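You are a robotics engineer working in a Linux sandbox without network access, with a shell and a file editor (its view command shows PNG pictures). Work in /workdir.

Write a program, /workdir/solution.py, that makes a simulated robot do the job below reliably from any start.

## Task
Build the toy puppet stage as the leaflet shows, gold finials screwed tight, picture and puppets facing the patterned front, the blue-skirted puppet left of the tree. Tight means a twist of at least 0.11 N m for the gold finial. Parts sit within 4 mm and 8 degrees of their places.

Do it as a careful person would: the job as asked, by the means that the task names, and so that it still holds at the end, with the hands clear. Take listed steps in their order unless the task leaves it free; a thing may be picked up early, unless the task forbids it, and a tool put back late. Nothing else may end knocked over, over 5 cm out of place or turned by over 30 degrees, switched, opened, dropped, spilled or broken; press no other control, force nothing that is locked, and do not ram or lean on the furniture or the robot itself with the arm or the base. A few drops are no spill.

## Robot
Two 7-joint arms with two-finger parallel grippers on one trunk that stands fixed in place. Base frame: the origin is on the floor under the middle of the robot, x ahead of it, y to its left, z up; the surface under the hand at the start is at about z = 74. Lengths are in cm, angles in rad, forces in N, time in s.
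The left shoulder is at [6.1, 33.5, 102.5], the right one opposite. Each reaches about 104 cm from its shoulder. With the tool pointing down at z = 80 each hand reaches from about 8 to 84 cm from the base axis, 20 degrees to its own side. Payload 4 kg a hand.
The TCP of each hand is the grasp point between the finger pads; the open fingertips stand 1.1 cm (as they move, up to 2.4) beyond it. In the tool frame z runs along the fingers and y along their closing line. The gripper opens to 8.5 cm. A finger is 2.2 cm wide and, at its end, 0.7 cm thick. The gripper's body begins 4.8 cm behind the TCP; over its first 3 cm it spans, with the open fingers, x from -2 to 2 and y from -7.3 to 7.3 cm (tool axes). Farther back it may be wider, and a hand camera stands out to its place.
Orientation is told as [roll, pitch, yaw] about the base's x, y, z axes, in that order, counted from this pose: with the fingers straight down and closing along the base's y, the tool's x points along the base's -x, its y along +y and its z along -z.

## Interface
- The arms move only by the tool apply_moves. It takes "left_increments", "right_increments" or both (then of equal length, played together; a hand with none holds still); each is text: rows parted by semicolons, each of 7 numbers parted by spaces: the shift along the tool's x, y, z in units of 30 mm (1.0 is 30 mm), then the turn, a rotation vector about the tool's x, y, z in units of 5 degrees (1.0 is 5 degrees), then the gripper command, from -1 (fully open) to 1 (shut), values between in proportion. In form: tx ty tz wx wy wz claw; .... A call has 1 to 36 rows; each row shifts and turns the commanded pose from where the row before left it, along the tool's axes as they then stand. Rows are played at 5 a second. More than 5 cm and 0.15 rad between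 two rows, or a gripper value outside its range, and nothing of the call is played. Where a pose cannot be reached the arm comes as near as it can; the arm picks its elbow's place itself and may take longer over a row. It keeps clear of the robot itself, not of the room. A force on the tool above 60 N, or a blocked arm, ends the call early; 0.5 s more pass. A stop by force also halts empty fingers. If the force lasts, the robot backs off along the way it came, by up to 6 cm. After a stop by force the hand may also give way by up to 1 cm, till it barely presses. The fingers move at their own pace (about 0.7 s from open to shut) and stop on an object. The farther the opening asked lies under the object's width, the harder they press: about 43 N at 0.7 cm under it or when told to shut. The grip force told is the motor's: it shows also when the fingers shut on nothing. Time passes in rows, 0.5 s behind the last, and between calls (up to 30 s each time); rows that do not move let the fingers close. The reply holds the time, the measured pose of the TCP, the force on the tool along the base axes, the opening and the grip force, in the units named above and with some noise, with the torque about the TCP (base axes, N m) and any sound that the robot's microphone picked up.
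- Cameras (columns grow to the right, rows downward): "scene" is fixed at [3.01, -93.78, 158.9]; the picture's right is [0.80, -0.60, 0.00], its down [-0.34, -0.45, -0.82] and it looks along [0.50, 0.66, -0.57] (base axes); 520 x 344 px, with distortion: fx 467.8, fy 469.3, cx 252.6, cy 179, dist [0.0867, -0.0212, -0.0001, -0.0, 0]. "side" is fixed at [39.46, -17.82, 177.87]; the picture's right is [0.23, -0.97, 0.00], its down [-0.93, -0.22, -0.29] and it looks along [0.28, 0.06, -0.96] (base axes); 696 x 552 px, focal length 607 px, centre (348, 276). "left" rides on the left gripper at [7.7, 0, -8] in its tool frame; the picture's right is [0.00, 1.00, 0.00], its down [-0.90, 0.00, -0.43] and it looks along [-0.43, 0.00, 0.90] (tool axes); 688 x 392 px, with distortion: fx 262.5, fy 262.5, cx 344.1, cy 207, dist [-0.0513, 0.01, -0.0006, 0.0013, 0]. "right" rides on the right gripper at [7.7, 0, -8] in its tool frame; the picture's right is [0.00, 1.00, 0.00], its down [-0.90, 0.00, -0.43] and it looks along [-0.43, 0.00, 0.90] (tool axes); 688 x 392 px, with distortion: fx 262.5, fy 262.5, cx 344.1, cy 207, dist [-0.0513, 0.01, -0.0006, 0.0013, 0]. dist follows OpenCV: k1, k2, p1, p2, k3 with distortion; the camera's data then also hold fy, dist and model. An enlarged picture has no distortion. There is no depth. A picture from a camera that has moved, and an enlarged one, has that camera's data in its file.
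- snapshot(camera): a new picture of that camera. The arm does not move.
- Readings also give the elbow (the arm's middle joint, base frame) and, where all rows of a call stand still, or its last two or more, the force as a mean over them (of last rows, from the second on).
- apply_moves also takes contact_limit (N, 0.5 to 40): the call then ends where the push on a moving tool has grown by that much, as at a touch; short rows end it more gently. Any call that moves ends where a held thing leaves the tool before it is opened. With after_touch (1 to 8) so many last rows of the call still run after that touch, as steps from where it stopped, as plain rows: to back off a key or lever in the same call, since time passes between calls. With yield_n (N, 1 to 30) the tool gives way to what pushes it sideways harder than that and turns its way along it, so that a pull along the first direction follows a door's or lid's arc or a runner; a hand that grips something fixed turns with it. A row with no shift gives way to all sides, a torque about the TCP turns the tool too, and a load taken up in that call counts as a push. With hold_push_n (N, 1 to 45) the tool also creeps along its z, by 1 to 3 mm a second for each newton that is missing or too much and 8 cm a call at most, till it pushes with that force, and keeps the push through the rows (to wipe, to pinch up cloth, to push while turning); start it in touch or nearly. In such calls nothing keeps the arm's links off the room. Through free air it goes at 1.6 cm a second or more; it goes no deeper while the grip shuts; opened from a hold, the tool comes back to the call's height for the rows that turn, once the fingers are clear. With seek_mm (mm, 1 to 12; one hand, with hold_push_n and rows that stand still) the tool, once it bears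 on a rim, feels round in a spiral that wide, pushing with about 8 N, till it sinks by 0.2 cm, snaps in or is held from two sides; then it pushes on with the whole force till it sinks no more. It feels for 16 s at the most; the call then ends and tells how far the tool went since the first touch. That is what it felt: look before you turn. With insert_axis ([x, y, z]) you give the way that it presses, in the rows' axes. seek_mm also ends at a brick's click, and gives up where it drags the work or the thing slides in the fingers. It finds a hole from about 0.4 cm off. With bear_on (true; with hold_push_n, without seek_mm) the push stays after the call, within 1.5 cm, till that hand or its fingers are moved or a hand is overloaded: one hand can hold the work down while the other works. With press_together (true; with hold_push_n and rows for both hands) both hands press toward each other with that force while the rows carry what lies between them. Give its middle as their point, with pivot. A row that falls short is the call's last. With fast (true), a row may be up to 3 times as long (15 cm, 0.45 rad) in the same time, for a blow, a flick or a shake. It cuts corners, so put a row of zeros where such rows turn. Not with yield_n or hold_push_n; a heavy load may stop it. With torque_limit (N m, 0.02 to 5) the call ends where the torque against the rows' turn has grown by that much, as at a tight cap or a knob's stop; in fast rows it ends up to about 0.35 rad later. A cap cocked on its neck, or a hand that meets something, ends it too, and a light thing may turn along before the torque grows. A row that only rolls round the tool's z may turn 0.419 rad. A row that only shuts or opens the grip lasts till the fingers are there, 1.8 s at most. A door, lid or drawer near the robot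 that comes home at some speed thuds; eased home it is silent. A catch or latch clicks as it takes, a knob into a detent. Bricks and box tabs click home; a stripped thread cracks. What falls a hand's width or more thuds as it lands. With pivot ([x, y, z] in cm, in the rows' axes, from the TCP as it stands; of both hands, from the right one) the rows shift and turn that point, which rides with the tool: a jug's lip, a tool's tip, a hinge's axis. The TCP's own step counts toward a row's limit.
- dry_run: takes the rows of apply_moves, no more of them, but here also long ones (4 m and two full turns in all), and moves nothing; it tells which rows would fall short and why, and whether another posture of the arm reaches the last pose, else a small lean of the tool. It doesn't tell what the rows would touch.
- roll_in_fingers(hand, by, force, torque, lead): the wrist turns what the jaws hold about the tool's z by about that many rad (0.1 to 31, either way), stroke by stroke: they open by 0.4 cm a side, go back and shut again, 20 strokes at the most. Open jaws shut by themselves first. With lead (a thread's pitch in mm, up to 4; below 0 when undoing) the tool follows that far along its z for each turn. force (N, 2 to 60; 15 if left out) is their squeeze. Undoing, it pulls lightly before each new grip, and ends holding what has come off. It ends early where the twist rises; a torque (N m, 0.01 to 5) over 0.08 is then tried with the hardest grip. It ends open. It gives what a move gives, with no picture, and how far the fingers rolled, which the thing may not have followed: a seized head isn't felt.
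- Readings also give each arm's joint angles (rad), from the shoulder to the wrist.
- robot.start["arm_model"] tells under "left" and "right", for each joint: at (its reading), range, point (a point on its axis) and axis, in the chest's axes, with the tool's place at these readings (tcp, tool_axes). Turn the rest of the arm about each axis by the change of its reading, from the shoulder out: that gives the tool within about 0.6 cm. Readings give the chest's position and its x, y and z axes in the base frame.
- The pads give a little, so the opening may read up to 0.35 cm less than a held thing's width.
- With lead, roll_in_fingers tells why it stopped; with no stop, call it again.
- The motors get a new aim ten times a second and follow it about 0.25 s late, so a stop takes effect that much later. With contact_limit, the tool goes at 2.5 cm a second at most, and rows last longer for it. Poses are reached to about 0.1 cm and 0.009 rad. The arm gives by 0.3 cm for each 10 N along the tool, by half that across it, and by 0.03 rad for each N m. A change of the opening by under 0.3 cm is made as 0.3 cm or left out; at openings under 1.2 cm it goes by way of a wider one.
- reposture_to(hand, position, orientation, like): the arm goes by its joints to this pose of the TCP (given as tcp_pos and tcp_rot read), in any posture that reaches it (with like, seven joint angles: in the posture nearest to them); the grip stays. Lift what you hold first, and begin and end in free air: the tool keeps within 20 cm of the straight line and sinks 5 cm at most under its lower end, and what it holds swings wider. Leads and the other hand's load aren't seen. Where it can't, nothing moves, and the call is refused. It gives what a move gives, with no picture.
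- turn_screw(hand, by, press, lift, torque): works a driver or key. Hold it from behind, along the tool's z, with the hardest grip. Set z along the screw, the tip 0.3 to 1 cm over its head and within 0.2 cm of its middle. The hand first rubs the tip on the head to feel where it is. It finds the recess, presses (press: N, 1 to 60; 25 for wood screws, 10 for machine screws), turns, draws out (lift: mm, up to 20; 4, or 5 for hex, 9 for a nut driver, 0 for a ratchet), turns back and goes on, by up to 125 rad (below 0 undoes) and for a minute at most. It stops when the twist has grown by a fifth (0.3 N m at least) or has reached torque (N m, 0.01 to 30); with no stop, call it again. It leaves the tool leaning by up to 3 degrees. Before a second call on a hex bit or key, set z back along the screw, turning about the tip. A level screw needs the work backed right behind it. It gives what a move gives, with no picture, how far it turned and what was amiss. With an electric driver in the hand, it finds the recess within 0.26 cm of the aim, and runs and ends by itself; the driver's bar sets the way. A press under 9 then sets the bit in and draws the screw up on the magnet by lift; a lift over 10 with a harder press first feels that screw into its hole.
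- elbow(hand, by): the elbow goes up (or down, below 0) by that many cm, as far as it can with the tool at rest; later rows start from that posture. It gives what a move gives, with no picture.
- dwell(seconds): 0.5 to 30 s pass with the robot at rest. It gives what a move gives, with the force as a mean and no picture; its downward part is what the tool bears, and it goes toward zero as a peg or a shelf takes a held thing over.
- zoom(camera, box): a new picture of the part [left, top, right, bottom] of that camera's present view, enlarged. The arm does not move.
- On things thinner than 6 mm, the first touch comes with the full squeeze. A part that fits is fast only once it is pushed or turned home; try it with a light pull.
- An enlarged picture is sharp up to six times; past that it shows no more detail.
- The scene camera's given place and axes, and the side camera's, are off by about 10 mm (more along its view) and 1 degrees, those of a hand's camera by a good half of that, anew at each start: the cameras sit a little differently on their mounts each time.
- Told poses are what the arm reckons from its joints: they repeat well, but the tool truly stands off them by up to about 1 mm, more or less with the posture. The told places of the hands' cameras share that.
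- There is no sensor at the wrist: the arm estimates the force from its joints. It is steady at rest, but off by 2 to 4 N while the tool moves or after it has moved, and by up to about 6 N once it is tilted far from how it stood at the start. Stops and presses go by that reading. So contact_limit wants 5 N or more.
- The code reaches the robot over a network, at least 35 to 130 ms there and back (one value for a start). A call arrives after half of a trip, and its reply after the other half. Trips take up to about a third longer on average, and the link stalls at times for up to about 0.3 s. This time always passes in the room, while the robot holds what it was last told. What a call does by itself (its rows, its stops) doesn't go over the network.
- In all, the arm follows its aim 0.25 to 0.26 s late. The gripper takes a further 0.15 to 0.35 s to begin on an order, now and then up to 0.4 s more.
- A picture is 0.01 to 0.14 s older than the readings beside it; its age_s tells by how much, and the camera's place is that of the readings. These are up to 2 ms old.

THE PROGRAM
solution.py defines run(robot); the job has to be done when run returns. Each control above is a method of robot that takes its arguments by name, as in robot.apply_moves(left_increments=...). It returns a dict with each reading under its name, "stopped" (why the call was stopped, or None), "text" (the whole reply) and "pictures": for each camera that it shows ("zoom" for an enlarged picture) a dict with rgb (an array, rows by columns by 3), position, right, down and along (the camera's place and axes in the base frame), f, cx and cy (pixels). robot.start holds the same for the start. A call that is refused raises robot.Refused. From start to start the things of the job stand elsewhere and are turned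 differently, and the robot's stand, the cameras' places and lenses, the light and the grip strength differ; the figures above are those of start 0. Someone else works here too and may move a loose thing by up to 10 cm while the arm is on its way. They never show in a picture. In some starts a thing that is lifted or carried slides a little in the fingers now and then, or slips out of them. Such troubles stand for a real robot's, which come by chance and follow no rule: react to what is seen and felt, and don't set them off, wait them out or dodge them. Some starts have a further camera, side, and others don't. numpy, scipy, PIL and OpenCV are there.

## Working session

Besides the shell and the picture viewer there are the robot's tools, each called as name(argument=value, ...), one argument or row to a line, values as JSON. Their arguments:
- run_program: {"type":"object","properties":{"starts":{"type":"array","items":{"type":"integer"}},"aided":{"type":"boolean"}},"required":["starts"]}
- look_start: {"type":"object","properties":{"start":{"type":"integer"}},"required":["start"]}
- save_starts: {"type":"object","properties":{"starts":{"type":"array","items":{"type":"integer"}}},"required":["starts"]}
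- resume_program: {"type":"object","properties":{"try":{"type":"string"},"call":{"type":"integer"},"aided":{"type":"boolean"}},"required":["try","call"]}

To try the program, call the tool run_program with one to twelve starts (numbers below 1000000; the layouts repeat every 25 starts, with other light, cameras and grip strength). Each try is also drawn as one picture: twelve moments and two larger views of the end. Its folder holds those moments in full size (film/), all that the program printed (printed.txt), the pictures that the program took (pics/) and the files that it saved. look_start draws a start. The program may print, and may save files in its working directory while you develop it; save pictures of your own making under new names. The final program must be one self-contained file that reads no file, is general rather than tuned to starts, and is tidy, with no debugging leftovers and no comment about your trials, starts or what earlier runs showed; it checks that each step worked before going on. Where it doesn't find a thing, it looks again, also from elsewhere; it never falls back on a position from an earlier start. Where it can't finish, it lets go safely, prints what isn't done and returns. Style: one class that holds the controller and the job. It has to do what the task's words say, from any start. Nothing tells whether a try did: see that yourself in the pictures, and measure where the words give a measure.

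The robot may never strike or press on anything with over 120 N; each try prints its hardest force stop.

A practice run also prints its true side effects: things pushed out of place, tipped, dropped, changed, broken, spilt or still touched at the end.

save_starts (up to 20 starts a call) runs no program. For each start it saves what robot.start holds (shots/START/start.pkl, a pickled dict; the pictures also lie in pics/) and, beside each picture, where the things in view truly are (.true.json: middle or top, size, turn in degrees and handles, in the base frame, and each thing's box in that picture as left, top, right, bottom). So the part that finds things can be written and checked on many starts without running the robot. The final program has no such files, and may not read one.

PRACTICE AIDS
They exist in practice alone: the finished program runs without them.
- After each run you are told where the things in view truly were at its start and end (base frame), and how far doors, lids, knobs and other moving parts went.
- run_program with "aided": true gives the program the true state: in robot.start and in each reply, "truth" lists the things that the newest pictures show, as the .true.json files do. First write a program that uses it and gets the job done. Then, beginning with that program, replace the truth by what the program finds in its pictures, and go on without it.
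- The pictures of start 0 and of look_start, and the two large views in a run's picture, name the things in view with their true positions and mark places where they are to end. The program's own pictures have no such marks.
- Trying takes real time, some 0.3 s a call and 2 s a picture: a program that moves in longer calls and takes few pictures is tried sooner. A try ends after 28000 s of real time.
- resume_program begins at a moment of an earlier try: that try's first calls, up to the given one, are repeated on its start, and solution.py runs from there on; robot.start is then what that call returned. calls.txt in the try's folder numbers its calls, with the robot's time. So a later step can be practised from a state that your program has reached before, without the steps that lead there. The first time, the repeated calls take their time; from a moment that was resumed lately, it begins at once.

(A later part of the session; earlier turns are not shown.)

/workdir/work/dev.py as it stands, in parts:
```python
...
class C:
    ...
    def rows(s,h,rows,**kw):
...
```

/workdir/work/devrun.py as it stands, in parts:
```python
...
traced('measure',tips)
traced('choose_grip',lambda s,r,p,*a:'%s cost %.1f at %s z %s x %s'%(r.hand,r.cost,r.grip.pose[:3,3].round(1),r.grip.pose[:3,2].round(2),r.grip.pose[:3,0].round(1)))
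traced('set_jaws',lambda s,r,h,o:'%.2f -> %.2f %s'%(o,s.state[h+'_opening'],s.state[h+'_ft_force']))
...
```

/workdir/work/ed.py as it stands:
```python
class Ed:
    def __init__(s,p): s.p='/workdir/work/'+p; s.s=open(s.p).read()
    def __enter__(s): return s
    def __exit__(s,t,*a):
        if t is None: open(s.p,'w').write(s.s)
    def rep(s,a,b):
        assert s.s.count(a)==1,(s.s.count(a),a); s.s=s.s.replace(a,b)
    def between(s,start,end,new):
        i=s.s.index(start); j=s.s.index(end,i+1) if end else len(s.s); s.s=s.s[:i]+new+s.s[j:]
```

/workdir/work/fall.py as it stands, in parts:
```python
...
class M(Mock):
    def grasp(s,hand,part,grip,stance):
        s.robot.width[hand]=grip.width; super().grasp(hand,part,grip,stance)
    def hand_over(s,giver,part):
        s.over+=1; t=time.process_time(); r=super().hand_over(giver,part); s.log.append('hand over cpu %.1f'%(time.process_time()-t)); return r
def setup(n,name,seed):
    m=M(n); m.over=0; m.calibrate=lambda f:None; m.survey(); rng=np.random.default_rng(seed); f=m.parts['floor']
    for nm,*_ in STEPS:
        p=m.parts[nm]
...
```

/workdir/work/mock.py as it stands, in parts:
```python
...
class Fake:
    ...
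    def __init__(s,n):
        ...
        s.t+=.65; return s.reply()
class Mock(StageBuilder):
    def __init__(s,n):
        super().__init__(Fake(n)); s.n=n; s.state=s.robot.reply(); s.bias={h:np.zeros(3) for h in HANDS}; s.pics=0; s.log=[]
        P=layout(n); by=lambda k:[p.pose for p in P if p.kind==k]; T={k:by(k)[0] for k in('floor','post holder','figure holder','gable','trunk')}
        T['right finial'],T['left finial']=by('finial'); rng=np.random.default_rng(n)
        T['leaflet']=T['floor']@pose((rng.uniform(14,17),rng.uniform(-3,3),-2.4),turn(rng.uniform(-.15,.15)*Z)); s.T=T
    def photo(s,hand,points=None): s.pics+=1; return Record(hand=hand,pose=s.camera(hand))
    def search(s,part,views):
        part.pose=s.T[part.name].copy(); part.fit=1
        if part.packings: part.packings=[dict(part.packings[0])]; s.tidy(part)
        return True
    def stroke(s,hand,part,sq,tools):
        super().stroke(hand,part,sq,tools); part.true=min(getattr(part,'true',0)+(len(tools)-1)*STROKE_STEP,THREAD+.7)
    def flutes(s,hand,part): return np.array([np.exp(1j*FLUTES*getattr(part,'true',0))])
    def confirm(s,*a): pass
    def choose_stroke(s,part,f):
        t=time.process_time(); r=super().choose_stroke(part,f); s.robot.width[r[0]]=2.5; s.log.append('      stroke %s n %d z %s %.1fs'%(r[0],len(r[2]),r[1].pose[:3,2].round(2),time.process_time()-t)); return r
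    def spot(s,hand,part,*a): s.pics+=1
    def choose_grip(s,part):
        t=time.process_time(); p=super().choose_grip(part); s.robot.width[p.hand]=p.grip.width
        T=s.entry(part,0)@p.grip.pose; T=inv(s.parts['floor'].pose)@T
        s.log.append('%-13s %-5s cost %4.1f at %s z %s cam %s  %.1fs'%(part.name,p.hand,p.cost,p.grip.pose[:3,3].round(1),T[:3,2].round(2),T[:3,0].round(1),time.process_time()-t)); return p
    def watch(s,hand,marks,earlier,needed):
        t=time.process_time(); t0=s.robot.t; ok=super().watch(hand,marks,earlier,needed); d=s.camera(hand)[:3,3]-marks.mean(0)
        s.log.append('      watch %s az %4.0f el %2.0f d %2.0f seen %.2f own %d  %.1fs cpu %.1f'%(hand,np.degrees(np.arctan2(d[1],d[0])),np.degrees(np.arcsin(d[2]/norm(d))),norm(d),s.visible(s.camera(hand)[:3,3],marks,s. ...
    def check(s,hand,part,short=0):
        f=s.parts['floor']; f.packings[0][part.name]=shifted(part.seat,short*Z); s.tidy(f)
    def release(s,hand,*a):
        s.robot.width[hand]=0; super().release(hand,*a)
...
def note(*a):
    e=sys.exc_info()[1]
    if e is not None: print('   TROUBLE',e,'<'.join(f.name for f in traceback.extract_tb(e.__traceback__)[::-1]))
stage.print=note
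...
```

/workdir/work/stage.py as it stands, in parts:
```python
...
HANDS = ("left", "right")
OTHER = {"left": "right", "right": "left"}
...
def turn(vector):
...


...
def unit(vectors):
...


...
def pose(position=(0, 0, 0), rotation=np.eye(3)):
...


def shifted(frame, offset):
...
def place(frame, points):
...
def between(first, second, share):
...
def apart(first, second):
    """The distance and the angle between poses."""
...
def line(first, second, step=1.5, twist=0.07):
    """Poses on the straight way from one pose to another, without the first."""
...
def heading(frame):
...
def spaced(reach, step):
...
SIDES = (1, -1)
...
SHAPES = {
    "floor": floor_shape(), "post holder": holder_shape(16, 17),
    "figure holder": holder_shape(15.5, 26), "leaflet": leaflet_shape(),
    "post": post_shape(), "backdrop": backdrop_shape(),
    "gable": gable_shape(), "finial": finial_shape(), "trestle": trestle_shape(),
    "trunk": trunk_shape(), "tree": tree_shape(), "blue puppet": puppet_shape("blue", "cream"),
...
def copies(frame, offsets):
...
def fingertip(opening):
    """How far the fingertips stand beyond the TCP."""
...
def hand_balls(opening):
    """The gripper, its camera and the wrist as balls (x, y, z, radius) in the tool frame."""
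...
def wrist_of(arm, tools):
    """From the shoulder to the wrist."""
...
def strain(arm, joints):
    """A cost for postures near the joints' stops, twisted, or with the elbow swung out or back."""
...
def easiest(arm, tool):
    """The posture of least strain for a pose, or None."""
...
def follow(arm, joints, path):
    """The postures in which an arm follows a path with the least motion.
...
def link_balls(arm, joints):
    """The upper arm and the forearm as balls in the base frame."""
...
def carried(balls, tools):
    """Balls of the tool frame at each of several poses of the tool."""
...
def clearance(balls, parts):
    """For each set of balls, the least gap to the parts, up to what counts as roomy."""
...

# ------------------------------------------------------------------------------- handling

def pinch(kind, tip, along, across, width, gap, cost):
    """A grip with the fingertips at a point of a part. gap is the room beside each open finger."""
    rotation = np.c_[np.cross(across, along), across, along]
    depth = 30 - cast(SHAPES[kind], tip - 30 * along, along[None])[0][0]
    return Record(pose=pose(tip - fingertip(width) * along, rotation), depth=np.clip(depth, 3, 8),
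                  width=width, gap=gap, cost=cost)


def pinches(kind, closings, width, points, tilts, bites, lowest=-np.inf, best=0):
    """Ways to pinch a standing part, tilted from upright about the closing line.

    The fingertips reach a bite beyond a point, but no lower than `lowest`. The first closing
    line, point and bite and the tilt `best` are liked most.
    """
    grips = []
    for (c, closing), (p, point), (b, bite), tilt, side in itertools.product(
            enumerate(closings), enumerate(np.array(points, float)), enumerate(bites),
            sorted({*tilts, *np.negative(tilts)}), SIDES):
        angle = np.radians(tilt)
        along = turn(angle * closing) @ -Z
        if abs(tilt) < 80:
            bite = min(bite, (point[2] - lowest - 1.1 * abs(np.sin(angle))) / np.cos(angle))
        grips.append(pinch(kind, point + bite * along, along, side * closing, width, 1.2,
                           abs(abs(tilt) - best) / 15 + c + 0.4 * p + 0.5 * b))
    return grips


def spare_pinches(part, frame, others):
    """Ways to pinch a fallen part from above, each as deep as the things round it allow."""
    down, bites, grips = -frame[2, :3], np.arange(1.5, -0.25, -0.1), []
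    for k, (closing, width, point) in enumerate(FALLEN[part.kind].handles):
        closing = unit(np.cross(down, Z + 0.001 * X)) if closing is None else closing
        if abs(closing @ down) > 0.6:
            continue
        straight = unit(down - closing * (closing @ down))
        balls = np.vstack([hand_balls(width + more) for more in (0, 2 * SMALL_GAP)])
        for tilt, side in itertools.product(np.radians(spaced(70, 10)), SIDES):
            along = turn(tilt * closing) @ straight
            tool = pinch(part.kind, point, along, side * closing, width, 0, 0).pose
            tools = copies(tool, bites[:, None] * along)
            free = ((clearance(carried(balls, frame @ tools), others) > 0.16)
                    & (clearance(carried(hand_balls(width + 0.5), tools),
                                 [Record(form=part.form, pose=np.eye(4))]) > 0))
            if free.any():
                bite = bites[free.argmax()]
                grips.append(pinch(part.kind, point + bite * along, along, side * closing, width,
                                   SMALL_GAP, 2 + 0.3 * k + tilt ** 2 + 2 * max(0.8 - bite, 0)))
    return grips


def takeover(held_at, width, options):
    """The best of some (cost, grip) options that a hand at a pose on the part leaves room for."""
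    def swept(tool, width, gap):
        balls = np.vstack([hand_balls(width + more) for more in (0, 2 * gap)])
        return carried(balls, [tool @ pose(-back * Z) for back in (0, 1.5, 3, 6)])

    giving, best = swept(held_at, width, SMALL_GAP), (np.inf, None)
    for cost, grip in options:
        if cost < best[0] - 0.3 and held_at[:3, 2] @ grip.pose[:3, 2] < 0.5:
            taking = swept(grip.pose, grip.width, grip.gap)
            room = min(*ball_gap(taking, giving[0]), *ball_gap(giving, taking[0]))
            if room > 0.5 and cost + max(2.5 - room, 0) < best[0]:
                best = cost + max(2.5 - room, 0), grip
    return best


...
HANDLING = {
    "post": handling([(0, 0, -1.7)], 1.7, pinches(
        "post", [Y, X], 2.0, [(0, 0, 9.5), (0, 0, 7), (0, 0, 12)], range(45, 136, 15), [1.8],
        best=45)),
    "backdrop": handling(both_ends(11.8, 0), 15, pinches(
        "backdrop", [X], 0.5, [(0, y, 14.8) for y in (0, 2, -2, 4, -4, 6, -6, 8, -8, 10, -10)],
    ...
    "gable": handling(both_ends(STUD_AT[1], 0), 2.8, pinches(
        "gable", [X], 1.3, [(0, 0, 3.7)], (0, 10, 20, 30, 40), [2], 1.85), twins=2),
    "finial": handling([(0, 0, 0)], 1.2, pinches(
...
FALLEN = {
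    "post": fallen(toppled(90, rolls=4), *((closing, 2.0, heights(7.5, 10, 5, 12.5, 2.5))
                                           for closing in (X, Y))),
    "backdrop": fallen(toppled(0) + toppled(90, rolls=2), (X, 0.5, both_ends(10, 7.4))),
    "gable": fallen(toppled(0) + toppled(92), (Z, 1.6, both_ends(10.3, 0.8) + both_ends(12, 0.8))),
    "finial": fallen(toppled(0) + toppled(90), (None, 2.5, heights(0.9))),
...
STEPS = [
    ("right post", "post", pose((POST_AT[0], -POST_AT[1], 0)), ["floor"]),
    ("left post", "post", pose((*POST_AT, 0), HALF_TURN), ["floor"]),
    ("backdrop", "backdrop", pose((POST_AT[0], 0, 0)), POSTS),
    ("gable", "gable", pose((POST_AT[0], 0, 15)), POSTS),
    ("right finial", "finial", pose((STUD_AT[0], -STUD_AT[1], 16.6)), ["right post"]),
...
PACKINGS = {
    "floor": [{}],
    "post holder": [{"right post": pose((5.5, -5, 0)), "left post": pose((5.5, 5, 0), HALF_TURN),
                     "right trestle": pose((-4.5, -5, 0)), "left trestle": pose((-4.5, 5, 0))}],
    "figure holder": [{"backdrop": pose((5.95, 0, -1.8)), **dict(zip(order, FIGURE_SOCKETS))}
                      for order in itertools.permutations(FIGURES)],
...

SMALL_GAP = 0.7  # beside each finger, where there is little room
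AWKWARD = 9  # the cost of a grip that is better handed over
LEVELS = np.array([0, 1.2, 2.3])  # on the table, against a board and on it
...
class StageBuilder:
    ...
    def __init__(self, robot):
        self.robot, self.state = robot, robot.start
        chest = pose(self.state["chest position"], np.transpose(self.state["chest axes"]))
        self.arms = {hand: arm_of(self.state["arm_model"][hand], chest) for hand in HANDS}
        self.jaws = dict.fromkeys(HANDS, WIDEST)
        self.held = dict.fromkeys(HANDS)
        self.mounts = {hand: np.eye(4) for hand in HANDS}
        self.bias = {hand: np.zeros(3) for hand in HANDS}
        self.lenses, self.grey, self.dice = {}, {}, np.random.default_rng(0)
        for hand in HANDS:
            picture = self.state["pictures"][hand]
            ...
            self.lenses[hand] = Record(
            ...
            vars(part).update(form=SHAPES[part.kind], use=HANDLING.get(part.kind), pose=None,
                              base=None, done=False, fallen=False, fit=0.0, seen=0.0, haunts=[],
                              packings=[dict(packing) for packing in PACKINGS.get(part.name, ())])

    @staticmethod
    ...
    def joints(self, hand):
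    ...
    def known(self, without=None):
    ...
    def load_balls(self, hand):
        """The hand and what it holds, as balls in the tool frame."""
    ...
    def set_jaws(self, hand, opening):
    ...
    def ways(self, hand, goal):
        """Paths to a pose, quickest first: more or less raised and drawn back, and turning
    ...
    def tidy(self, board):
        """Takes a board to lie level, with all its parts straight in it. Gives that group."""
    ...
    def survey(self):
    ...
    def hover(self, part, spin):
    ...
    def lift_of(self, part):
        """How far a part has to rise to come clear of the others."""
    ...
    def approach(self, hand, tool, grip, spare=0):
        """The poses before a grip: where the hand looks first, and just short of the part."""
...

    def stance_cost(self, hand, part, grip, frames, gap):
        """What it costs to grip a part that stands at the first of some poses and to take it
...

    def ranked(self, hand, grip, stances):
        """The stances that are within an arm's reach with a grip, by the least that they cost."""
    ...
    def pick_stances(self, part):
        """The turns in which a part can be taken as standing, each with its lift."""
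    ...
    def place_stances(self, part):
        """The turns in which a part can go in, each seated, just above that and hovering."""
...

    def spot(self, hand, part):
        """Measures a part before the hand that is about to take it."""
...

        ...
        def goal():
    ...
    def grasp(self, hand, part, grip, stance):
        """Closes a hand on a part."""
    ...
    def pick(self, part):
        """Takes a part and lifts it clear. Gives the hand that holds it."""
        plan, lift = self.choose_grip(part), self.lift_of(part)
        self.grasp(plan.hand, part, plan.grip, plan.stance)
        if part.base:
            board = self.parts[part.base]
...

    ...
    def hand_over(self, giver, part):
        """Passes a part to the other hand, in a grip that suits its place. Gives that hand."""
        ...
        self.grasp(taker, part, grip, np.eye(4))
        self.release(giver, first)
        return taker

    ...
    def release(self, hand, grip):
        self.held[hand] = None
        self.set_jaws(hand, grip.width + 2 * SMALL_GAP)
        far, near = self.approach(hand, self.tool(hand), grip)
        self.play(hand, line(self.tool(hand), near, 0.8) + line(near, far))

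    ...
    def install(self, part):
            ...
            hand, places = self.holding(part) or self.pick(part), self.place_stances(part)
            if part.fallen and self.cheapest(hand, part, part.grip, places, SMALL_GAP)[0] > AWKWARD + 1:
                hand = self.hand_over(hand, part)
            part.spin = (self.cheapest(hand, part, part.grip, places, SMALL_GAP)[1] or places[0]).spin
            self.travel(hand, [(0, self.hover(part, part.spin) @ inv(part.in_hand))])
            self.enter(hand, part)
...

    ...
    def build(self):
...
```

```bash
cd /workdir/work; export OMP_NUM_THREADS=1 OPENBLAS_NUM_THREADS=1; python - <<'E'
from ed import Ed
with Ed('mock.py') as e:
    e.rep("super().__init__(Fake(n));","super().__init__(Fake(n%25));")
    e.rep("turn(rng.uniform(-.15,.15)*Z)); s.T=T","turn(rng.uniform(-.15,.15)*Z)); s.T=T\n        if n>=1000: s.T=random_layout(T,rng)")
    e.rep("class Mock(StageBuilder):",'''RANGES={'leaflet':((10,19),(-4,5),(-11,8)),'post holder':((-4.5,9),(26,35),(-36,36)),'figure holder':((-3,9),(-37.5,-28),(-24,24)),'gable':((-16,-9),(1,14),(-24,24)),'trunk':((-18,-14),(-28,-20),(-18,10)),'right finial':((-20,-4),(18,38),(-36,36)),'left finial':((-20,-2),(32,44),(-36,36))}
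def random_layout(T,rng):
    F=T['floor']; out={'floor':F}; P=[Record(form=SHAPES['floor'],pose=F)]
    for k,r in RANGES.items():
        form=SHAPES[k.split()[-1] if 'finial' in k else k]
        for _ in range(999):
            x,y,a=(rng.uniform(*v) for v in r); G=F@pose((x,y,0),turn(np.radians(a)*Z)); G[2,3]=T[k][2,3]
            if 'finial' in k and rng.random()<.3: G=shifted(G,turn(rng.uniform(0,7)*Z)@X*rng.uniform(3,10))
            Q=[Record(form=form,pose=G)]+[Record(form=SHAPES[n if n in SHAPES else n.split()[-1]],pose=G@S) for n,S in PACKINGS.get(k,[{}])[0].items()]
            sk=np.insert(np.vstack([place(q.pose,q.form.skin) for q in Q]),3,0,axis=1)
            if clearance(sk,P)>(1.5 if 'finial' in k else .3) and all(clearance(np.insert(place(p.pose,p.form.skin),3,0,axis=1),Q)>.3 for p in P): break
        out[k]=G; P+=Q
    return out
class Mock(StageBuilder):''')
    e.rep("    if e is not None: print('   TROUBLE',e,'<'.join(f.name for f in traceback.extract_tb(e.__traceback__)[::-1]))","    if e is not None: print('   TROUBLE',e,'<'.join(f.name for f in traceback.extract_tb(e.__traceback__)[::-1][:6]))")
E
(timeout 560 python mock.py "range(1000,1060,2)" > m0.txt 2>&1 &  timeout 560 python mock.py "range(1001,1060,2)" > m1.txt 2>&1; wait); cat m0.txt m1.txt | uniq -c | cut -c1-200
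```

```text
      1 1000 sim 1144 s, calls 429 pics 282 cpu 22 strain 3.1 elbows 8 reps 0 12  
      1 1002 sim 1146 s, calls 427 pics 279 cpu 23 strain 2.6 elbows 13 reps 0 12  
      1 1004 sim 1317 s, calls 425 pics 278 cpu 24 strain 2.5 elbows 9 reps 13 12  
      1 1006 sim 1233 s, calls 423 pics 280 cpu 21 strain 2.5 elbows 11 reps 8 12  
      1 1008 sim 1154 s, calls 420 pics 272 cpu 20 strain 2.7 elbows 7 reps 4 12  
      1 1010 sim 1176 s, calls 428 pics 275 cpu 26 strain 3.3 elbows 22 reps 0 12  
      1 1012 sim 1299 s, calls 425 pics 276 cpu 23 strain 3.3 elbows 8 reps 12 12  
      1 1014 sim 1303 s, calls 425 pics 276 cpu 21 strain 2.5 elbows 7 reps 12 12  
      1 1016 sim 1307 s, calls 423 pics 283 cpu 23 strain 3.3 elbows 14 reps 13 12  
      1 1018 sim 1182 s, calls 424 pics 272 cpu 20 strain 2.5 elbows 12 reps 4 12  
      5    TROUBLE no grip suits the trunk choose_grip<choose_grip<pick<install<persist
      1 1020 sim 947 s, calls 354 pics 198 cpu 19 strain 2.6 elbows 10 reps 0 8  
      1 1022 sim 1258 s, calls 425 pics 273 cpu 22 strain 3.3 elbows 17 reps 9 12  
      5    TROUBLE no grip suits the gable choose_grip<choose_grip<pick<install<persist
      1 1024 sim 231 s, calls 88 pics 87 cpu 7 strain 2.6 elbows 2 reps 0 3  
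      1 1026 sim 1164 s, calls 421 pics 279 cpu 20 strain 3.4 elbows 15 reps 4 12  
      1 1028 sim 1614 s, calls 428 pics 278 cpu 23 strain 2.9 elbows 7 reps 33 12  
      1 1030 sim 1351 s, calls 430 pics 284 cpu 23 strain 3.1 elbows 11 reps 13 12  
      1 1032 sim 1170 s, calls 425 pics 275 cpu 23 strain 3.4 elbows 11 reps 3 12  
      5    TROUBLE the left hand has no clear way travel<reach_for<grasp<pick<install<persist
      1 1034 sim 723 s, calls 209 pics 138 cpu 19 strain 2.5 elbows 3 reps 10 5  
      1 1036 sim 1308 s, calls 428 pics 284 cpu 22 strain 2.6 elbows 8 reps 12 12  
      1 1038 sim 1106 s, calls 421 pics 276 cpu 20 strain 2.6 elbows 9 reps 0 12  
      1 1040 sim 1100 s, calls 420 pics 275 cpu 20 strain 3.3 elbows 11 reps 0 12  
      1 1042 sim 1155 s, calls 426 pics 286 cpu 21 strain 3.0 elbows 17 reps 0 12  
      1 1044 sim 1092 s, calls 422 pics 272 cpu 22 strain 2.6 elbows 6 reps 0 12  
      1 1046 sim 1091 s, calls 417 pics 276 cpu 20 strain 3.3 elbows 10 reps 0 12  
      5    TROUBLE the left hand has no clear way travel<reach_for<grasp<pick<install<persist
      1 1048 sim 753 s, calls 213 pics 140 cpu 20 strain 2.6 elbows 8 reps 10 5  
      1 1050 sim 1137 s, calls 430 pics 279 cpu 19 strain 3.1 elbows 9 reps 0 12  
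      1 1001 sim 1112 s, calls 418 pics 280 cpu 18 strain 3.4 elbows 20 reps 0 12  
      1 1003 sim 1316 s, calls 428 pics 274 cpu 23 strain 2.9 elbows 9 reps 12 12  
      1 1005 sim 1360 s, calls 429 pics 281 cpu 24 strain 2.5 elbows 3 reps 15 12  
      1 1007 sim 1211 s, calls 427 pics 281 cpu 26 strain 3.4 elbows 11 reps 6 12  
      1 1009 sim 1129 s, calls 424 pics 277 cpu 23 strain 2.5 elbows 11 reps 0 12  
      1 1011 sim 1184 s, calls 425 pics 282 cpu 23 strain 2.8 elbows 6 reps 5 12  
      1 1013 sim 1315 s, calls 428 pics 282 cpu 24 strain 2.6 elbows 12 reps 12 12  
      1 1015 sim 1357 s, calls 430 pics 277 cpu 23 strain 3.3 elbows 10 reps 14 12  
      1 1017 sim 1102 s, calls 423 pics 279 cpu 22 strain 3.3 elbows 8 reps 0 12  
      1 1019 sim 1129 s, calls 428 pics 281 cpu 22 strain 2.6 elbows 8 reps 0 12  
      1 1021 sim 1171 s, calls 422 pics 272 cpu 22 strain 3.3 elbows 11 reps 4 12  
      1 1023 sim 1311 s, calls 429 pics 281 cpu 22 strain 2.6 elbows 8 reps 12 12  
      5    TROUBLE no grip suits the right trestle choose_grip<choose_grip<pick<install<persist
      1 1025 sim 852 s, calls 315 pics 161 cpu 16 strain 2.7 elbows 5 reps 0 6  
      1 1027 sim 1278 s, calls 425 pics 281 cpu 21 strain 2.6 elbows 5 reps 12 12  
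      1 1029 sim 1122 s, calls 426 pics 277 cpu 25 strain 3.3 elbows 9 reps 0 12  
      1 1031 sim 1247 s, calls 426 pics 279 cpu 22 strain 2.5 elbows 8 reps 9 12  
      1 1033 sim 1157 s, calls 428 pics 273 cpu 21 strain 3.1 elbows 13 reps 0 12  
      1 1035 sim 1308 s, calls 427 pics 273 cpu 22 strain 3.3 elbows 10 reps 12 12  
      5    TROUBLE no grip suits the gable choose_grip<choose_grip<pick<install<persist
      1 1037 sim 219 s, calls 86 pics 91 cpu 7 strain 3.3 elbows 2 reps 0 3  
      1 1039 sim 1179 s, calls 430 pics 280 cpu 19 strain 2.5 elbows 9 reps 3 12  
      1 1041 sim 1376 s, calls 428 pics 289 cpu 24 strain 3.3 elbows 13 reps 16 12  
      1 1043 sim 1323 s, calls 422 pics 271 cpu 21 strain 2.6 elbows 13 reps 13 12  
      1 1045 sim 1193 s, calls 427 pics 273 cpu 20 strain 2.6 elbows 17 reps 3 12  
      1 1047 sim 1354 s, calls 428 pics 277 cpu 24 strain 3.3 elbows 16 reps 13 12  
      1 1049 sim 1305 s, calls 426 pics 280 cpu 22 strain 2.6 elbows 7 reps 12 12  
```

```bash
cd /workdir/work; export OMP_NUM_THREADS=1 OPENBLAS_NUM_THREADS=1; cat > why.py <<'E'
from mock import *
def upto(n,name):
    m=Mock(n); m.calibrate=lambda f:None; m.survey(); f=m.parts['floor']
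    for nm,*_ in STEPS:
        p=m.parts[nm]
        if nm==name: return m,p
        if p.base: m.parts[p.base].packings[0].pop(nm)
        f.packings[0][nm]=p.seat; m.tidy(f); p.done=True
def why(B,part,grips=None,top=6):
    picks,places=B.pick_stances(part),B.place_stances(part); rows=[]
    for hand in HANDS:
      for g in grips or part.use.grips:
        r=B.ranked(hand,g,picks),B.ranked(hand,g,places)
        if r[0] and r[1]:
            out=[]; tot=9
            for sts,gap in((r[0],g.gap),(r[1],SMALL_GAP)):
              best=(-9,'')
              for _,st in sts:
                arm,tools=B.arms[hand],np.array(st.frames)@g.pose
                far,near=B.approach(hand,tools[0],g)
                J=[easiest(arm,t) is not None for t in(near,tools[0],tools[-1])]
                path=carried(hand_balls(g.width+2*gap),[far,*line(far,near,3),*line(near,tools[0],1)])
                o={getattr(q,'name','room'):min(clearance(path,[q]).min(),clearance(carried(hand_balls(g.width),tools),[q]).min()) for q in B.known(part)+B.room}
                k=min(o,key=o.get)
                best=max(best,(o[k]-5*(not all(J)),'%s own %.2f %s %.2f'%(''.join('01'[j] for j in J),clearance(path,[Record(form=part.form,pose=st.frames[0])]).min(),k,o[k])))
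              out.append(best[1]); tot=min(tot,best[0])
            rows.append((tot,'%s %.1f %s %s %s %s'%(hand,g.cost,g.pose[:3,3].round(1),g.pose[:3,2].round(2),g.pose[:3,0].round(1),out)))
    print(part.name,'at',part.pose[:3,3].round(1),np.degrees(heading(part.pose)).round(),len(rows),'in reach')
    for t,r in sorted(rows,reverse=True)[:top]: print('  ',r)
if __name__=='__main__':
    for a in sys.argv[1:]:
        n,name=a.split(':'); m,p=upto(int(n),name); why(m,p,top=4)
        F=m.parts['floor'].pose
        print('   ',' | '.join('%s %.1f %.1f %.0f'%(k,*(inv(F)@T)[:2,3],np.degrees(heading(inv(F)@T))) for k,T in m.T.items()))
E
python why.py 1020:trunk 1024:gable 1037:gable "1025:right trestle" "1034:left finial" "1048:left finial"
```

```text
trunk at [ 49.3 -35.   75.4] -10.0 36 in reach
   right 2.8 [ 0.  -3.9  1.6] [ 0.    0.5  -0.87] [-0.   0.9  0.5] ['111 own 1.21 figure holder -0.23', '111 own 0.70 gable 0.16']
   right 2.8 [ 0.  -3.9  1.6] [ 0.    0.5  -0.87] [ 0.  -0.9 -0.5] ['111 own 1.21 figure holder -0.23', '111 own 0.70 gable 0.16']
   right 1.8 [ 0.  -3.4  1.6] [ 0.    0.26 -0.97] [-0.   1.   0.3] ['111 own 1.20 figure holder -0.27', '111 own 0.70 gable 0.16']
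   right 1.8 [ 0.  -3.4  1.6] [ 0.    0.26 -0.97] [ 0.  -1.  -0.3] ['111 own 1.20 figure holder -0.27', '111 own 0.70 gable 0.16']
    floor 0.0 -0.0 -0 | leaflet 16.4 -3.2 -3 | post holder 2.1 30.9 15 | figure holder -2.7 -29.1 6 | gable -14.3 5.0 -7 | trunk -14.3 -26.6 -1 | right finial -12.6 23.6 7 | left finial -4.4 43.7 25
gable at [59.6 -2.8 74. ] -8.0 6 in reach
   right 2.0 [ 0.  -0.5  4.6] [ 0.    0.5  -0.87] [-0.   0.9  0.5] ['111 own 1.13 floor -0.29', '111 own 0.70 backdrop 2.29']
   right 2.0 [ 0.  -0.5  4.6] [ 0.    0.5  -0.87] [ 0.  -0.9 -0.5] ['111 own 1.13 floor -0.29', '111 own 0.70 backdrop 2.29']
   right 2.7 [ 0.  -0.7  4.5] [ 0.    0.64 -0.77] [-0.   0.8  0.6] ['111 own 1.13 floor -0.29', '111 own 0.70 backdrop 2.30']
   right 2.7 [ 0.  -0.7  4.5] [ 0.    0.64 -0.77] [ 0.  -0.8 -0.6] ['111 own 1.13 floor -0.29', '111 own 0.70 right post 2.23']
    floor 0.0 -0.0 -0 | leaflet 18.0 1.6 -10 | post holder 7.5 33.3 13 | figure holder -0.2 -29.5 -4 | gable -9.1 6.9 1 | trunk -16.2 -23.3 2 | right finial -16.6 28.1 15 | left finial -14.3 34.2 16
gable at [60.2  4.3 74. ] -7.0 6 in reach
   right 2.7 [ 0.  -0.7  4.5] [ 0.    0.64 -0.77] [-0.   0.8  0.6] ['111 own 1.13 floor 0.03', '111 own 0.70 backdrop 2.30']
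   right 2.7 [ 0.  -0.7  4.5] [ 0.    0.64 -0.77] [ 0.  -0.8 -0.6] ['111 own 1.13 floor 0.03', '111 own 0.70 right post 2.23']
   right 2.0 [ 0.  -0.5  4.6] [ 0.    0.5  -0.87] [-0.   0.9  0.5] ['111 own 1.13 floor 0.02', '111 own 0.70 backdrop 2.29']
   right 2.0 [ 0.  -0.5  4.6] [ 0.    0.5  -0.87] [ 0.  -0.9 -0.5] ['111 own 1.13 floor 0.02', '111 own 0.70 backdrop 2.29']
    floor 0.0 -0.0 -0 | leaflet 14.1 1.2 3 | post holder 7.6 33.6 -13 | figure holder 0.8 -33.4 15 | gable -9.6 14.0 2 | trunk -14.2 -24.6 -12 | right finial -8.4 37.2 4 | left finial -12.1 32.5 16
right trestle at [76.1  9.5 76.2] 16.0 10 in reach
   left 1.0 [-0.3  0.   3.3] [ 0.26  0.   -0.97] [-1.   0.  -0.3] ['111 own 1.20 gable -0.13', '111 own 0.70 floor 0.67']
   left 1.0 [-0.3  0.   3.3] [ 0.26  0.   -0.97] [ 1.  -0.   0.3] ['111 own 1.20 gable -0.13', '111 own 0.70 gable -0.04']
   right 3.0 [-0.8  0.   3.1] [ 0.71  0.   -0.71] [-0.7  0.  -0.7] ['111 own 1.20 left post -0.22', '111 own 0.70 floor 0.74']
   right 3.0 [-0.8  0.   3.1] [ 0.71  0.   -0.71] [ 0.7 -0.   0.7] ['111 own 1.20 left post -0.22', '111 own 0.70 floor 0.74']
    floor 0.0 -0.0 -0 | leaflet 12.3 -1.6 1 | post holder 7.3 28.0 25 | figure holder -0.9 -36.7 14 | gable -10.0 1.9 5 | trunk -16.4 -27.0 -9 | right finial -25.8 39.1 -21 | left finial -13.9 35.9 -4
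left finial at [67.2 28.8 74. ] -30.0 28 in reach
   left 3.3 [1.6 0.  2.7] [-0.77  0.   -0.64] [-0.6  0.   0.8] ['111 own 1.20 post holder 1.07', '111 own 0.69 gable 0.96']
   left 3.3 [1.6 0.  2.7] [-0.77  0.   -0.64] [ 0.6  0.  -0.8] ['111 own 1.20 post holder 1.07', '111 own 0.69 gable 0.96']
   left 3.3 [-1.6  0.   2.7] [ 0.77  0.   -0.64] [-0.6  0.  -0.8] ['111 own 1.20 post holder 1.07', '111 own 0.69 gable 0.96']
   left 3.3 [-1.6  0.   2.7] [ 0.77  0.   -0.64] [ 0.6 -0.   0.8] ['111 own 1.20 post holder 1.07', '111 own 0.69 gable 0.96']
    floor 0.0 -0.0 -0 | leaflet 18.3 3.6 -8 | post holder -3.3 27.4 1 | figure holder 7.6 -34.5 23 | gable -15.6 7.2 3 | trunk -15.2 -26.2 -8 | right finial -17.9 23.8 29 | left finial -6.5 39.2 -21
left finial at [64.3 32.  74. ] 22.0 28 in reach
   right 2.7 [1.3 0.  2.9] [-0.64  0.   -0.77] [-0.8  0.   0.6] ['111 own 1.19 left trestle 1.52', '111 own 0.69 gable 1.08']
   right 2.7 [-1.3  0.   2.9] [ 0.64  0.   -0.77] [ 0.8 -0.   0.6] ['111 own 1.19 left trestle 1.52', '111 own 0.69 gable 1.08']
   right 2.0 [0.9 0.  3. ] [-0.5   0.   -0.87] [-0.9  0.   0.5] ['111 own 1.19 left trestle 2.54', '111 own 0.69 gable 1.06']
   right 2.0 [0.9 0.  3. ] [-0.5   0.   -0.87] [ 0.9  0.  -0.5] ['111 own 1.19 left trestle 2.54', '111 own 0.69 gable 1.06']
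    floor 0.0 -0.0 -0 | leaflet 12.0 2.5 -9 | post holder -4.2 26.2 -8 | figure holder 1.0 -36.6 17 | gable -13.4 4.7 -21 | trunk -15.1 -26.8 -10 | right finial -9.9 42.0 31 | left finial -16.5 38.9 28
```

```bash
cd /workdir/work; export OMP_NUM_THREADS=1 OPENBLAS_NUM_THREADS=1; cat > t20.py <<'E'
from why import *
class S(BaseException): pass
for n in (1034,1048):
    m=Mock(n); orig=m.travel
    def tr(hand,goals,then=(),*a,**k):
        try: return orig(hand,goals,then,*a,**k)
        except RuntimeError: m.fail=(hand,goals,then); raise S()
    m.travel=tr
    try: m.build()
    except S: pass
    hand,goals,then=m.fail; arm=m.arms[hand]; goal=goals[0][1]
    print(m.log[-1]); print(hand,goal.round(2),m.joints(hand),'easiest',easiest(arm,goal),[easiest(arm,t) for t in then[-1:]])
    load=m.load_balls(hand); obst=m.known()+m.room
    for cost,path in list(m.ways(hand,goal))[:8]:
        gaps=clearance(carried(load,path),obst); trail=follow(arm,m.joints(hand),[*path,*then]); t2=follow(arm,m.joints(hand),path)
        print('  %.1f'%cost,gaps.min().round(2),gaps[-1].round(2),'trail',trail is not None,t2 is not None,t2 is not None and (t2[-1],strain(arm,t2).max()),trail is not None and (strain(arm,trail).max(),clearance(np.array([link_balls(arm,j) for j in trail]),obst).min()))
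E
python t20.py
```

```text
left finial   left  cost  3.9 at [0.9 0.  3. ] z [-0.5   0.   -0.87] cam [-0.9  0.   0.5]  0.7s
left [[ 0.01 -1.    0.   67.17]
 [-0.87 -0.01 -0.5  34.2 ]
 [ 0.5   0.   -0.87 84.77]
 [ 0.    0.    0.    1.  ]] [ 0.     0.583  0.     1.355 -0.526  1.296  2.025] easiest [-0.266  0.989  0.     1.043 -0.526  1.296  2.025] [array([-0.196,  1.076,  0.   ,  1.132, -0.578,  1.116,  2.068])]
  1.3 0.65 0.65 trail True True (array([-0.234,  0.988,  0.078,  1.046, -0.588,  1.317,  2.06 ]), np.float64(0.008515070296638725)) (np.float64(0.008515070296638725), np.float64(-0.14672970846921984))
  1.4 0.65 0.65 trail True True (array([-0.235,  0.988,  0.078,  1.047, -0.588,  1.316,  2.06 ]), np.float64(0.00910584112945057)) (np.float64(0.00910584112945057), np.float64(-0.13352432818571902))
  1.5 0.65 0.65 trail True True (array([-0.232,  0.987,  0.084,  1.048, -0.593,  1.317,  2.063]), np.float64(0.009884266585718803)) (np.float64(0.009884266585718803), np.float64(-0.11454507109853562))
  1.6 0.65 0.65 trail True True (array([-0.231,  0.987,  0.085,  1.049, -0.593,  1.317,  2.063]), np.float64(0.00992433792911525)) (np.float64(0.00992433792911525), np.float64(-0.09970870772515905))
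  1.8 0.65 0.65 trail True True (array([-0.232,  0.988,  0.084,  1.047, -0.593,  1.318,  2.063]), np.float64(0.009918528433269229)) (np.float64(0.009918528433269229), np.float64(-0.1296767411127986))
  1.8 0.65 0.65 trail True True (array([-0.235,  0.988,  0.077,  1.047, -0.587,  1.316,  2.059]), np.float64(0.08269201241208822)) (np.float64(0.08269201241208822), np.float64(-0.13261733528113595))
  2.1 0.65 0.65 trail True True (array([-0.226,  0.987,  0.098,  1.049, -0.604,  1.321,  2.069]), np.float64(0.013344713519537468)) (np.float64(0.013344713519537468), np.float64(-0.10406381435683532))
  2.1 0.65 0.65 trail True True (array([-0.225,  0.987,  0.099,  1.049, -0.604,  1.321,  2.069]), np.float64(0.013540949952627852)) (np.float64(0.013540949952627852), np.float64(-0.10180045763464829))
left finial   left  cost  3.9 at [0.9 0.  3. ] z [-0.5   0.   -0.87] cam [-0.9  0.   0.5]  0.7s
left [[-0.12 -0.99 -0.07 65.05]
 [-0.86  0.14 -0.5  37.38]
 [ 0.5   0.   -0.87 84.77]
 [ 0.    0.    0.    1.  ]] [ 0.     0.583  0.     1.355 -0.474  1.406  2.163] easiest [-0.312  1.014  0.     0.988 -0.474  1.406  2.163] [array([-0.247,  1.079,  0.   ,  1.123, -0.52 ,  1.203,  2.211])]
  1.5 0.6 0.6 trail True True (array([-0.276,  1.012,  0.092,  0.991, -0.546,  1.427,  2.202]), np.float64(0.012203908427495837)) (np.float64(0.012203908427495837), np.float64(-0.18539652005742102))
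  1.6 0.6 0.6 trail True True (array([-0.276,  1.012,  0.092,  0.992, -0.546,  1.427,  2.202]), np.float64(0.01239550627422683)) (np.float64(0.01239550627422683), np.float64(-0.1853968395036878))
  1.6 0.6 0.6 trail True True (array([-0.273,  1.012,  0.099,  0.993, -0.551,  1.428,  2.206]), np.float64(0.014105594321263772)) (np.float64(0.014105594321263772), np.float64(-0.18588994975787188))
  1.7 0.6 0.6 trail True True (array([-0.273,  1.011,  0.099,  0.994, -0.551,  1.427,  2.206]), np.float64(0.01399648870115219)) (np.float64(0.01399648870115219), np.float64(-0.1860230916412391))
  1.7 0.6 0.6 trail True True (array([-0.276,  1.012,  0.093,  0.991, -0.546,  1.427,  2.203]), np.float64(0.05146011730689706)) (np.float64(0.05146011730689706), np.float64(-0.18539603772311608))
  1.9 0.6 0.6 trail True True (array([-0.273,  1.012,  0.101,  0.992, -0.552,  1.428,  2.206]), np.float64(0.04426767326107131)) (np.float64(0.04426767326107131), np.float64(-0.1855123649422339))
  2.0 0.6 0.6 trail True True (array([-0.276,  1.012,  0.093,  0.992, -0.546,  1.427,  2.203]), np.float64(0.42826599303817364)) (np.float64(0.42826599303817364), np.float64(-0.18539617426979138))
  2.1 0.6 0.6 trail True True (array([-0.268,  1.012,  0.111,  0.994, -0.561,  1.43 ,  2.211]), np.float64(0.017753561742215686)) (np.float64(0.017753561742215686), np.float64(-0.18597042705989253))
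```

```bash
cd /workdir/work; export OMP_NUM_THREADS=1 OPENBLAS_NUM_THREADS=1; python - <<'E'
from ed import Ed
with Ed('src/e_plan.py') as e:
    e.rep('''        grips.append(pinch(kind, point + bite * along, along, side * closing, width, 1.2,''','''        grips.append(pinch(kind, point + bite * along, along, side * closing, width, WIDE_GAP,''')
    e.between('def spare_pinches','def takeover','''def narrowed(grip):
    """A grip with the fingers barely open, for want of room."""
    return Record(**{**vars(grip), "gap": LEAST_GAP, "cost": grip.cost + 4})


def spare_pinches(part, frame, others):
    """Ways to pinch a part from above however it lies, each as deep as the things round it allow."""
    down, bites, grips = -frame[2, :3], np.arange(1.5, -0.25, -0.1), []
    for k, (closing, width, point) in enumerate(FALLEN[part.kind].handles):
        closing = unit(np.cross(down, Z + 0.001 * X)) if closing is None else closing
        if abs(closing @ down) > 0.6:
            continue
        straight = unit(down - closing * (closing @ down))
        for tilt, side in itertools.product(np.radians(spaced(70, 10)), SIDES):
            along = turn(tilt * closing) @ straight
            tool = pinch(part.kind, point, along, side * closing, width, 0, 0).pose
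            tools = copies(tool, bites[:, None] * along)
            apt = clearance(carried(hand_balls(width + 0.5), tools),
                            [Record(form=part.form, pose=np.eye(4))]) > 0
            for gap, cost in ((SMALL_GAP, 2), (LEAST_GAP, 4)):
                balls = np.vstack([hand_balls(width + more) for more in (0, 2 * gap)])
                free = apt & (clearance(carried(balls, frame @ tools), others) > 0.16)
                if free.any():
                    bite = bites[free.argmax()]
                    grips.append(pinch(part.kind, point + bite * along, along, side * closing, width,
                                       gap, cost + 0.3 * k + tilt ** 2 + 2 * max(0.8 - bite, 0)))
                    break
    return grips


''')
    e.rep('''SMALL_GAP = 0.7  # beside each finger, where there is little room
''','')
    e.rep('''# ------------------------------------------------------------------------------- handling

''','''# ------------------------------------------------------------------------------- handling

WIDE_GAP, SMALL_GAP, LEAST_GAP = 1.2, 0.7, 0.45  # beside each open finger


''')
    e.rep('''    """A grip with the fingertips at a point of a part. gap is the room beside each open finger."""''','''    """A grip with the fingertips at a point of a part."""''')
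    e.rep('''(0, 10, 20, 30, 40), [2], 1.85), twins=2),''','''(0, 10, 20, 30, 40), [2, 0.7], 1.85), twins=2),''')
with Ed('src/f_job.py') as e:
    e.rep('''                              base=None, done=False, fallen=False, fit=0.0, seen=0.0, haunts=[],
                              packings=''','''                              base=None, done=False, fallen=False, fit=0.0, seen=0.0, haunts=[],
                              tried=np.empty((0, 4, 4)),
                              packings=''')
    e.between('    def stance_cost(','    def spot(','''    def stance_cost(self, hand, part, grip, stance):
        """What it costs to grip a part that stands at the first of a stance's poses and to take it
        through the others; infinite where the arm cannot, or the open hand has no room."""
        arm, tools = self.arms[hand], np.array(stance.frames) @ grip.pose
        far, near = self.approach(hand, tools[0], grip)
        joints = [easiest(arm, tool) for tool in (near, tools[0], tools[-1])]
        if any(posture is None for posture in joints):
            return np.inf
        opened, shut = hand_balls(grip.width + 2 * min(grip.gap, stance.gap)), hand_balls(grip.width)
        others = self.known(part) + self.room
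        path = carried(opened, [far, *line(far, near, 3), *line(near, tools[0], 1)])
        if clearance(path, [Record(form=part.form, pose=stance.frames[0])]).min() < 0.3:
            return np.inf
        room = min(clearance(path, others).min(), clearance(carried(shut, tools), others).min(),
                   clearance(link_balls(arm, joints[0]), others) - 2)
        if room < 0.15:
            return np.inf
        repeats = np.dot((1, 5), apart(part.tried, tools[0])) < 2
        return strain(arm, np.array(joints)).max() + 3 * max(1 - room, 0) + 3 * repeats.sum()

    def ranked(self, hand, grip, stances):
        """The stances that are within an arm's reach with a grip, by the least that they cost."""
        arm, found = self.arms[hand], []
        for stance in stances:
            spans = norm(wrist_of(arm, np.array(stance.frames) @ grip.pose), axis=1)
            if 27 < spans.min() and spans.max() < arm.reach:
                found.append((stance.cost + 0.8 * max(spans.max() - arm.reach + 3, 0), stance))
        return sorted(found, key=lambda entry: entry[0])

    def cheapest(self, hand, part, grip, stances):
        """The cost of the best of some stances for a grip, and that stance."""
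        best, choice = np.inf, None
        for cost, stance in self.ranked(hand, grip, stances):
            if cost < best - 0.3:
                cost += self.stance_cost(hand, part, grip, stance)
                best, choice = (cost, stance) if cost < best else (best, choice)
        return best, choice

    def pick_stances(self, part):
        """The turns in which a part can be taken as standing, each with its lift."""
        lift, twins = self.lift_of(part), part.use.twins
        picks = [(0.0, part.pose @ pose(rotation=turn(k * 2 * np.pi / twins * Z)))
                 for k in range(twins)]
        if twins == 2 and not part.fallen:
            picks = [(3.0 * (frame[0, 0] < 0), frame) for _, frame in picks]
        if part.kind == "backdrop" and part.base:
            picks.append((6.0, part.pose @ pose(rotation=turn(-0.05 * Y))))
        return [Record(cost=cost, gap=WIDE_GAP, frames=[frame, shifted(frame, lift)])
                for cost, frame in picks]

    def place_stances(self, part):
        """The turns in which a part can go in, each seated, just above that and hovering."""
        use, stances = part.use, []
        for spin in np.arange(use.twins if use.twins > 2 else 1) * 2 * np.pi / use.twins:
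            entry = self.entry(part, spin)
            frames = [shifted(entry, rise * Z) for rise in (use.short - use.depth, 0.8)]
            stances.append(Record(cost=0.0, gap=SMALL_GAP, spin=spin,
                                  frames=[*frames, self.hover(part, spin)]))
        return stances

    def placing_grips(self, hand, part):
        """The grips in which a hand can place a part, each with its cost; the cheapest first."""
        places = self.place_stances(part)
        return sorted(((grip.cost + self.cheapest(hand, part, grip, places)[0], grip)
                       for grip in part.use.grips), key=lambda option: option[0])

    def choose_grip(self, part, anyhow):
        """The hand and grip that suit both where a part lies and where it goes, or None.
        To get it `anyhow`, it may also be one from which the other hand can take the part over."""
        picks, places = self.pick_stances(part), self.place_stances(part)
        grips = part.use.grips + [narrowed(grip) for grip in part.use.grips]
        if anyhow:
            takers = {hand: self.placing_grips(OTHER[hand], part) for hand in HANDS}
            for pick in picks[:2 if part.use.twins == 2 else 1]:
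                grips += spare_pinches(part, pick.frames[0], self.known(part) + self.room)
        options = []
        for hand, grip in itertools.product(HANDS, grips):
            ranks = self.ranked(hand, grip, picks), self.ranked(hand, grip, places)
            if ranks[0] and (ranks[1] or anyhow):
                least = grip.cost + sum(rank[0][0] for rank in ranks if rank)
                options.append((least, hand, grip))
        best, plan = np.inf, None
        for least, hand, grip in sorted(options, key=lambda option: option[0]):
            if least > best - 0.3:
                break
            cost, pick = self.cheapest(hand, part, grip, picks)
            if grip.cost + cost < best:
                onward = self.cheapest(hand, part, grip, places)[0]
                passing = anyhow and onward > AWKWARD
                if passing:
                    onward = AWKWARD + takeover(grip.pose, grip.width, takers[hand])[0]
                if grip.cost + cost + onward < best:
                    best = grip.cost + cost + onward
                    plan = Record(hand=hand, grip=grip, passing=passing,
                                  stance=inv(part.pose) @ pick.frames[0])
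        return plan

''')
    e.rep('''        plan, lift = self.choose_grip(part), self.lift_of(part)
        self.grasp(plan.hand, part, plan.grip, plan.stance)
''','''        plan = self.choose_grip(part, part.fallen) or self.choose_grip(part, True)
        if plan is None:
            raise RuntimeError(f"no grip suits the {part.name}")
        lift, part.passing = self.lift_of(part), plan.passing
        part.tried = np.vstack([part.tried, [part.pose @ plan.stance @ plan.grip.pose]])
        self.grasp(plan.hand, part, plan.grip, plan.stance)
''')
    e.rep('''        self.release(giver, first)
''','''        part.passing = False
        self.release(giver, first)
''')
    e.rep('''        self.set_jaws(hand, grip.width + 2 * SMALL_GAP)
        far, near''','''        self.set_jaws(hand, grip.width + 2 * min(grip.gap, SMALL_GAP))
        far, near''')
    e.rep('''            if part.fallen and self.cheapest(hand, part, part.grip, places, SMALL_GAP)[0] > AWKWARD + 1:
                hand = self.hand_over(hand, part)
            part.spin = (self.cheapest(hand, part, part.grip, places, SMALL_GAP)[1] or places[0]).spin
''','''            if part.passing:
                hand = self.hand_over(hand, part)
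            part.spin = (self.cheapest(hand, part, part.grip, places)[1] or places[0]).spin
''')
with Ed('mock.py') as e:
    e.rep('''    def choose_grip(s,part):
        t=time.process_time(); p=super().choose_grip(part); s.robot.width[p.hand]=p.grip.width''','''    def grasp(s,hand,part,grip,stance):
        s.robot.width[hand]=grip.width; super().grasp(hand,part,grip,stance)
    def choose_grip(s,part,anyhow):
        t=time.process_time(); p=super().choose_grip(part,anyhow)
        if p is None: return p
        p.cost=p.grip.cost
        if not part.fallen and (anyhow or p.grip.gap<1): print('   NOTE',part.name,anyhow,p.passing,p.grip.gap)''')
with Ed('devrun.py') as e:
    e.rep("lambda s,r,p,*a:'%s cost %.1f at %s z %s x %s'%(r.hand,r.cost,","lambda s,r,p,*a:r and '%s passing %s gap %.2f cost %.1f at %s z %s x %s'%(r.hand,r.passing,r.grip.gap,r.grip.cost,")
with Ed('why.py') as e:
    e.rep("(r[1],SMALL_GAP)","(r[1],min(g.gap,SMALL_GAP))")
E
sh mk.sh; (python mock.py "[1020,1024,1037]" > m0.txt 2>&1 &  python mock.py "[1025,1034,1048]" > m1.txt 2>&1; wait); cat m0.txt m1.txt | uniq -c | cut -c1-200;  python mock.py "[8]" v | grep -v watch; python - <<'E'
from stage import *
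for g in HANDLING['gable'].grips[::2]: print(g.cost.__round__(1), place(g.pose,fingertip(1.3)*Z).round(2))
E
```

```text
      1    NOTE trunk False False 0.45
      1 1020 sim 1166 s, calls 427 pics 275 cpu 22 strain 2.6 elbows 13 reps 2 12  
      1 1024 sim 1106 s, calls 421 pics 276 cpu 20 strain 2.6 elbows 7 reps 0 12  
      1 1037 sim 1140 s, calls 426 pics 281 cpu 21 strain 3.3 elbows 14 reps 0 12  
      1    NOTE right trestle True False 0.7
      1 1025 sim 1132 s, calls 424 pics 280 cpu 26 strain 2.7 elbows 11 reps 0 12  
      1 1034 sim 1194 s, calls 430 pics 272 cpu 23 strain 2.5 elbows 11 reps 3 12  
      1 1048 sim 1172 s, calls 430 pics 273 cpu 22 strain 2.6 elbows 16 reps 0 12  
right post    left  cost  0.0 at [-0.5  0.  10. ] z [ 0.71 -0.   -0.71] cam [-0.7  0.  -0.7]  0.2s
left post     left  cost  0.0 at [ 0.5  0.  10. ] z [ 0.71 -0.   -0.71] cam [ 0.7 -0.   0.7]  0.0s
backdrop      right cost  2.0 at [ 0.   0.6 13.7] z [-0.    0.5  -0.87] cam [-0.   0.9  0.5]  0.1s
gable         right cost  1.3 at [ 0.  -0.3  4.6] z [ 0.    0.34 -0.94] cam [0.  0.9 0.3]  0.0s
right finial  right cost  2.0 at [0.9 0.  3. ] z [-0.5   0.   -0.87] cam [-0.9  0.   0.5]  0.5s
      stroke right n 31 z [ 0.  0. -1.] 0.2s
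left finial   left  cost  2.0 at [0.9 0.  3. ] z [-0.5   0.   -0.87] cam [-0.9  0.   0.5]  0.8s
      stroke left n 16 z [ 0.5   0.   -0.87] 0.3s
right trestle left  cost  3.0 at [-0.8  0.   3.1] z [ 0.71 -0.   -0.71] cam [-0.7  0.  -0.7]  0.1s
left trestle  left  cost  0.0 at [0.  0.  3.1] z [ 0.  0. -1.] cam [-1.  0.  0.]  0.1s
trunk         right cost  0.0 at [0.  0.  1.4] z [ 0.  0. -1.] cam [-0.  1.  0.]  0.4s
tree          right cost  0.0 at [0.  0.  6.2] z [ 0.  0. -1.] cam [0. 1. 0.]  0.0s
blue puppet   right cost  0.0 at [0.  0.  7.8] z [ 0.  0. -1.] cam [ 1. -0.  0.]  0.0s
red puppet    right cost  0.0 at [0.  0.  7.8] z [ 0.  0. -1.] cam [ 1. -0.  0.]  0.0s
8 sim 1481 s, calls 424 pics 276 cpu 20 strain 2.6 elbows 7 reps 25 12  
2.7 [ 0.   -0.96  2.56]
2.0 [ 0.   -0.75  2.4 ]
1.3 [ 0.   -0.54  2.23]
0.7 [ 0.   -0.29  2.04]
0.0 [0.   0.   1.85]
0.7 [0.   0.29 2.04]
1.3 [0.   0.54 2.23]
2.0 [0.   0.75 2.4 ]
2.7 [0.   0.96 2.56]
3.2 [ 0.   -0.45  3.16]
2.5 [ 0.   -0.35  3.09]
1.8 [ 0.   -0.24  3.04]
1.2 [ 0.   -0.12  3.01]
0.5 [0. 0. 3.]
1.2 [0.   0.12 3.01]
1.8 [0.   0.24 3.04]
2.5 [0.   0.35 3.09]
3.2 [0.   0.45 3.16]
```

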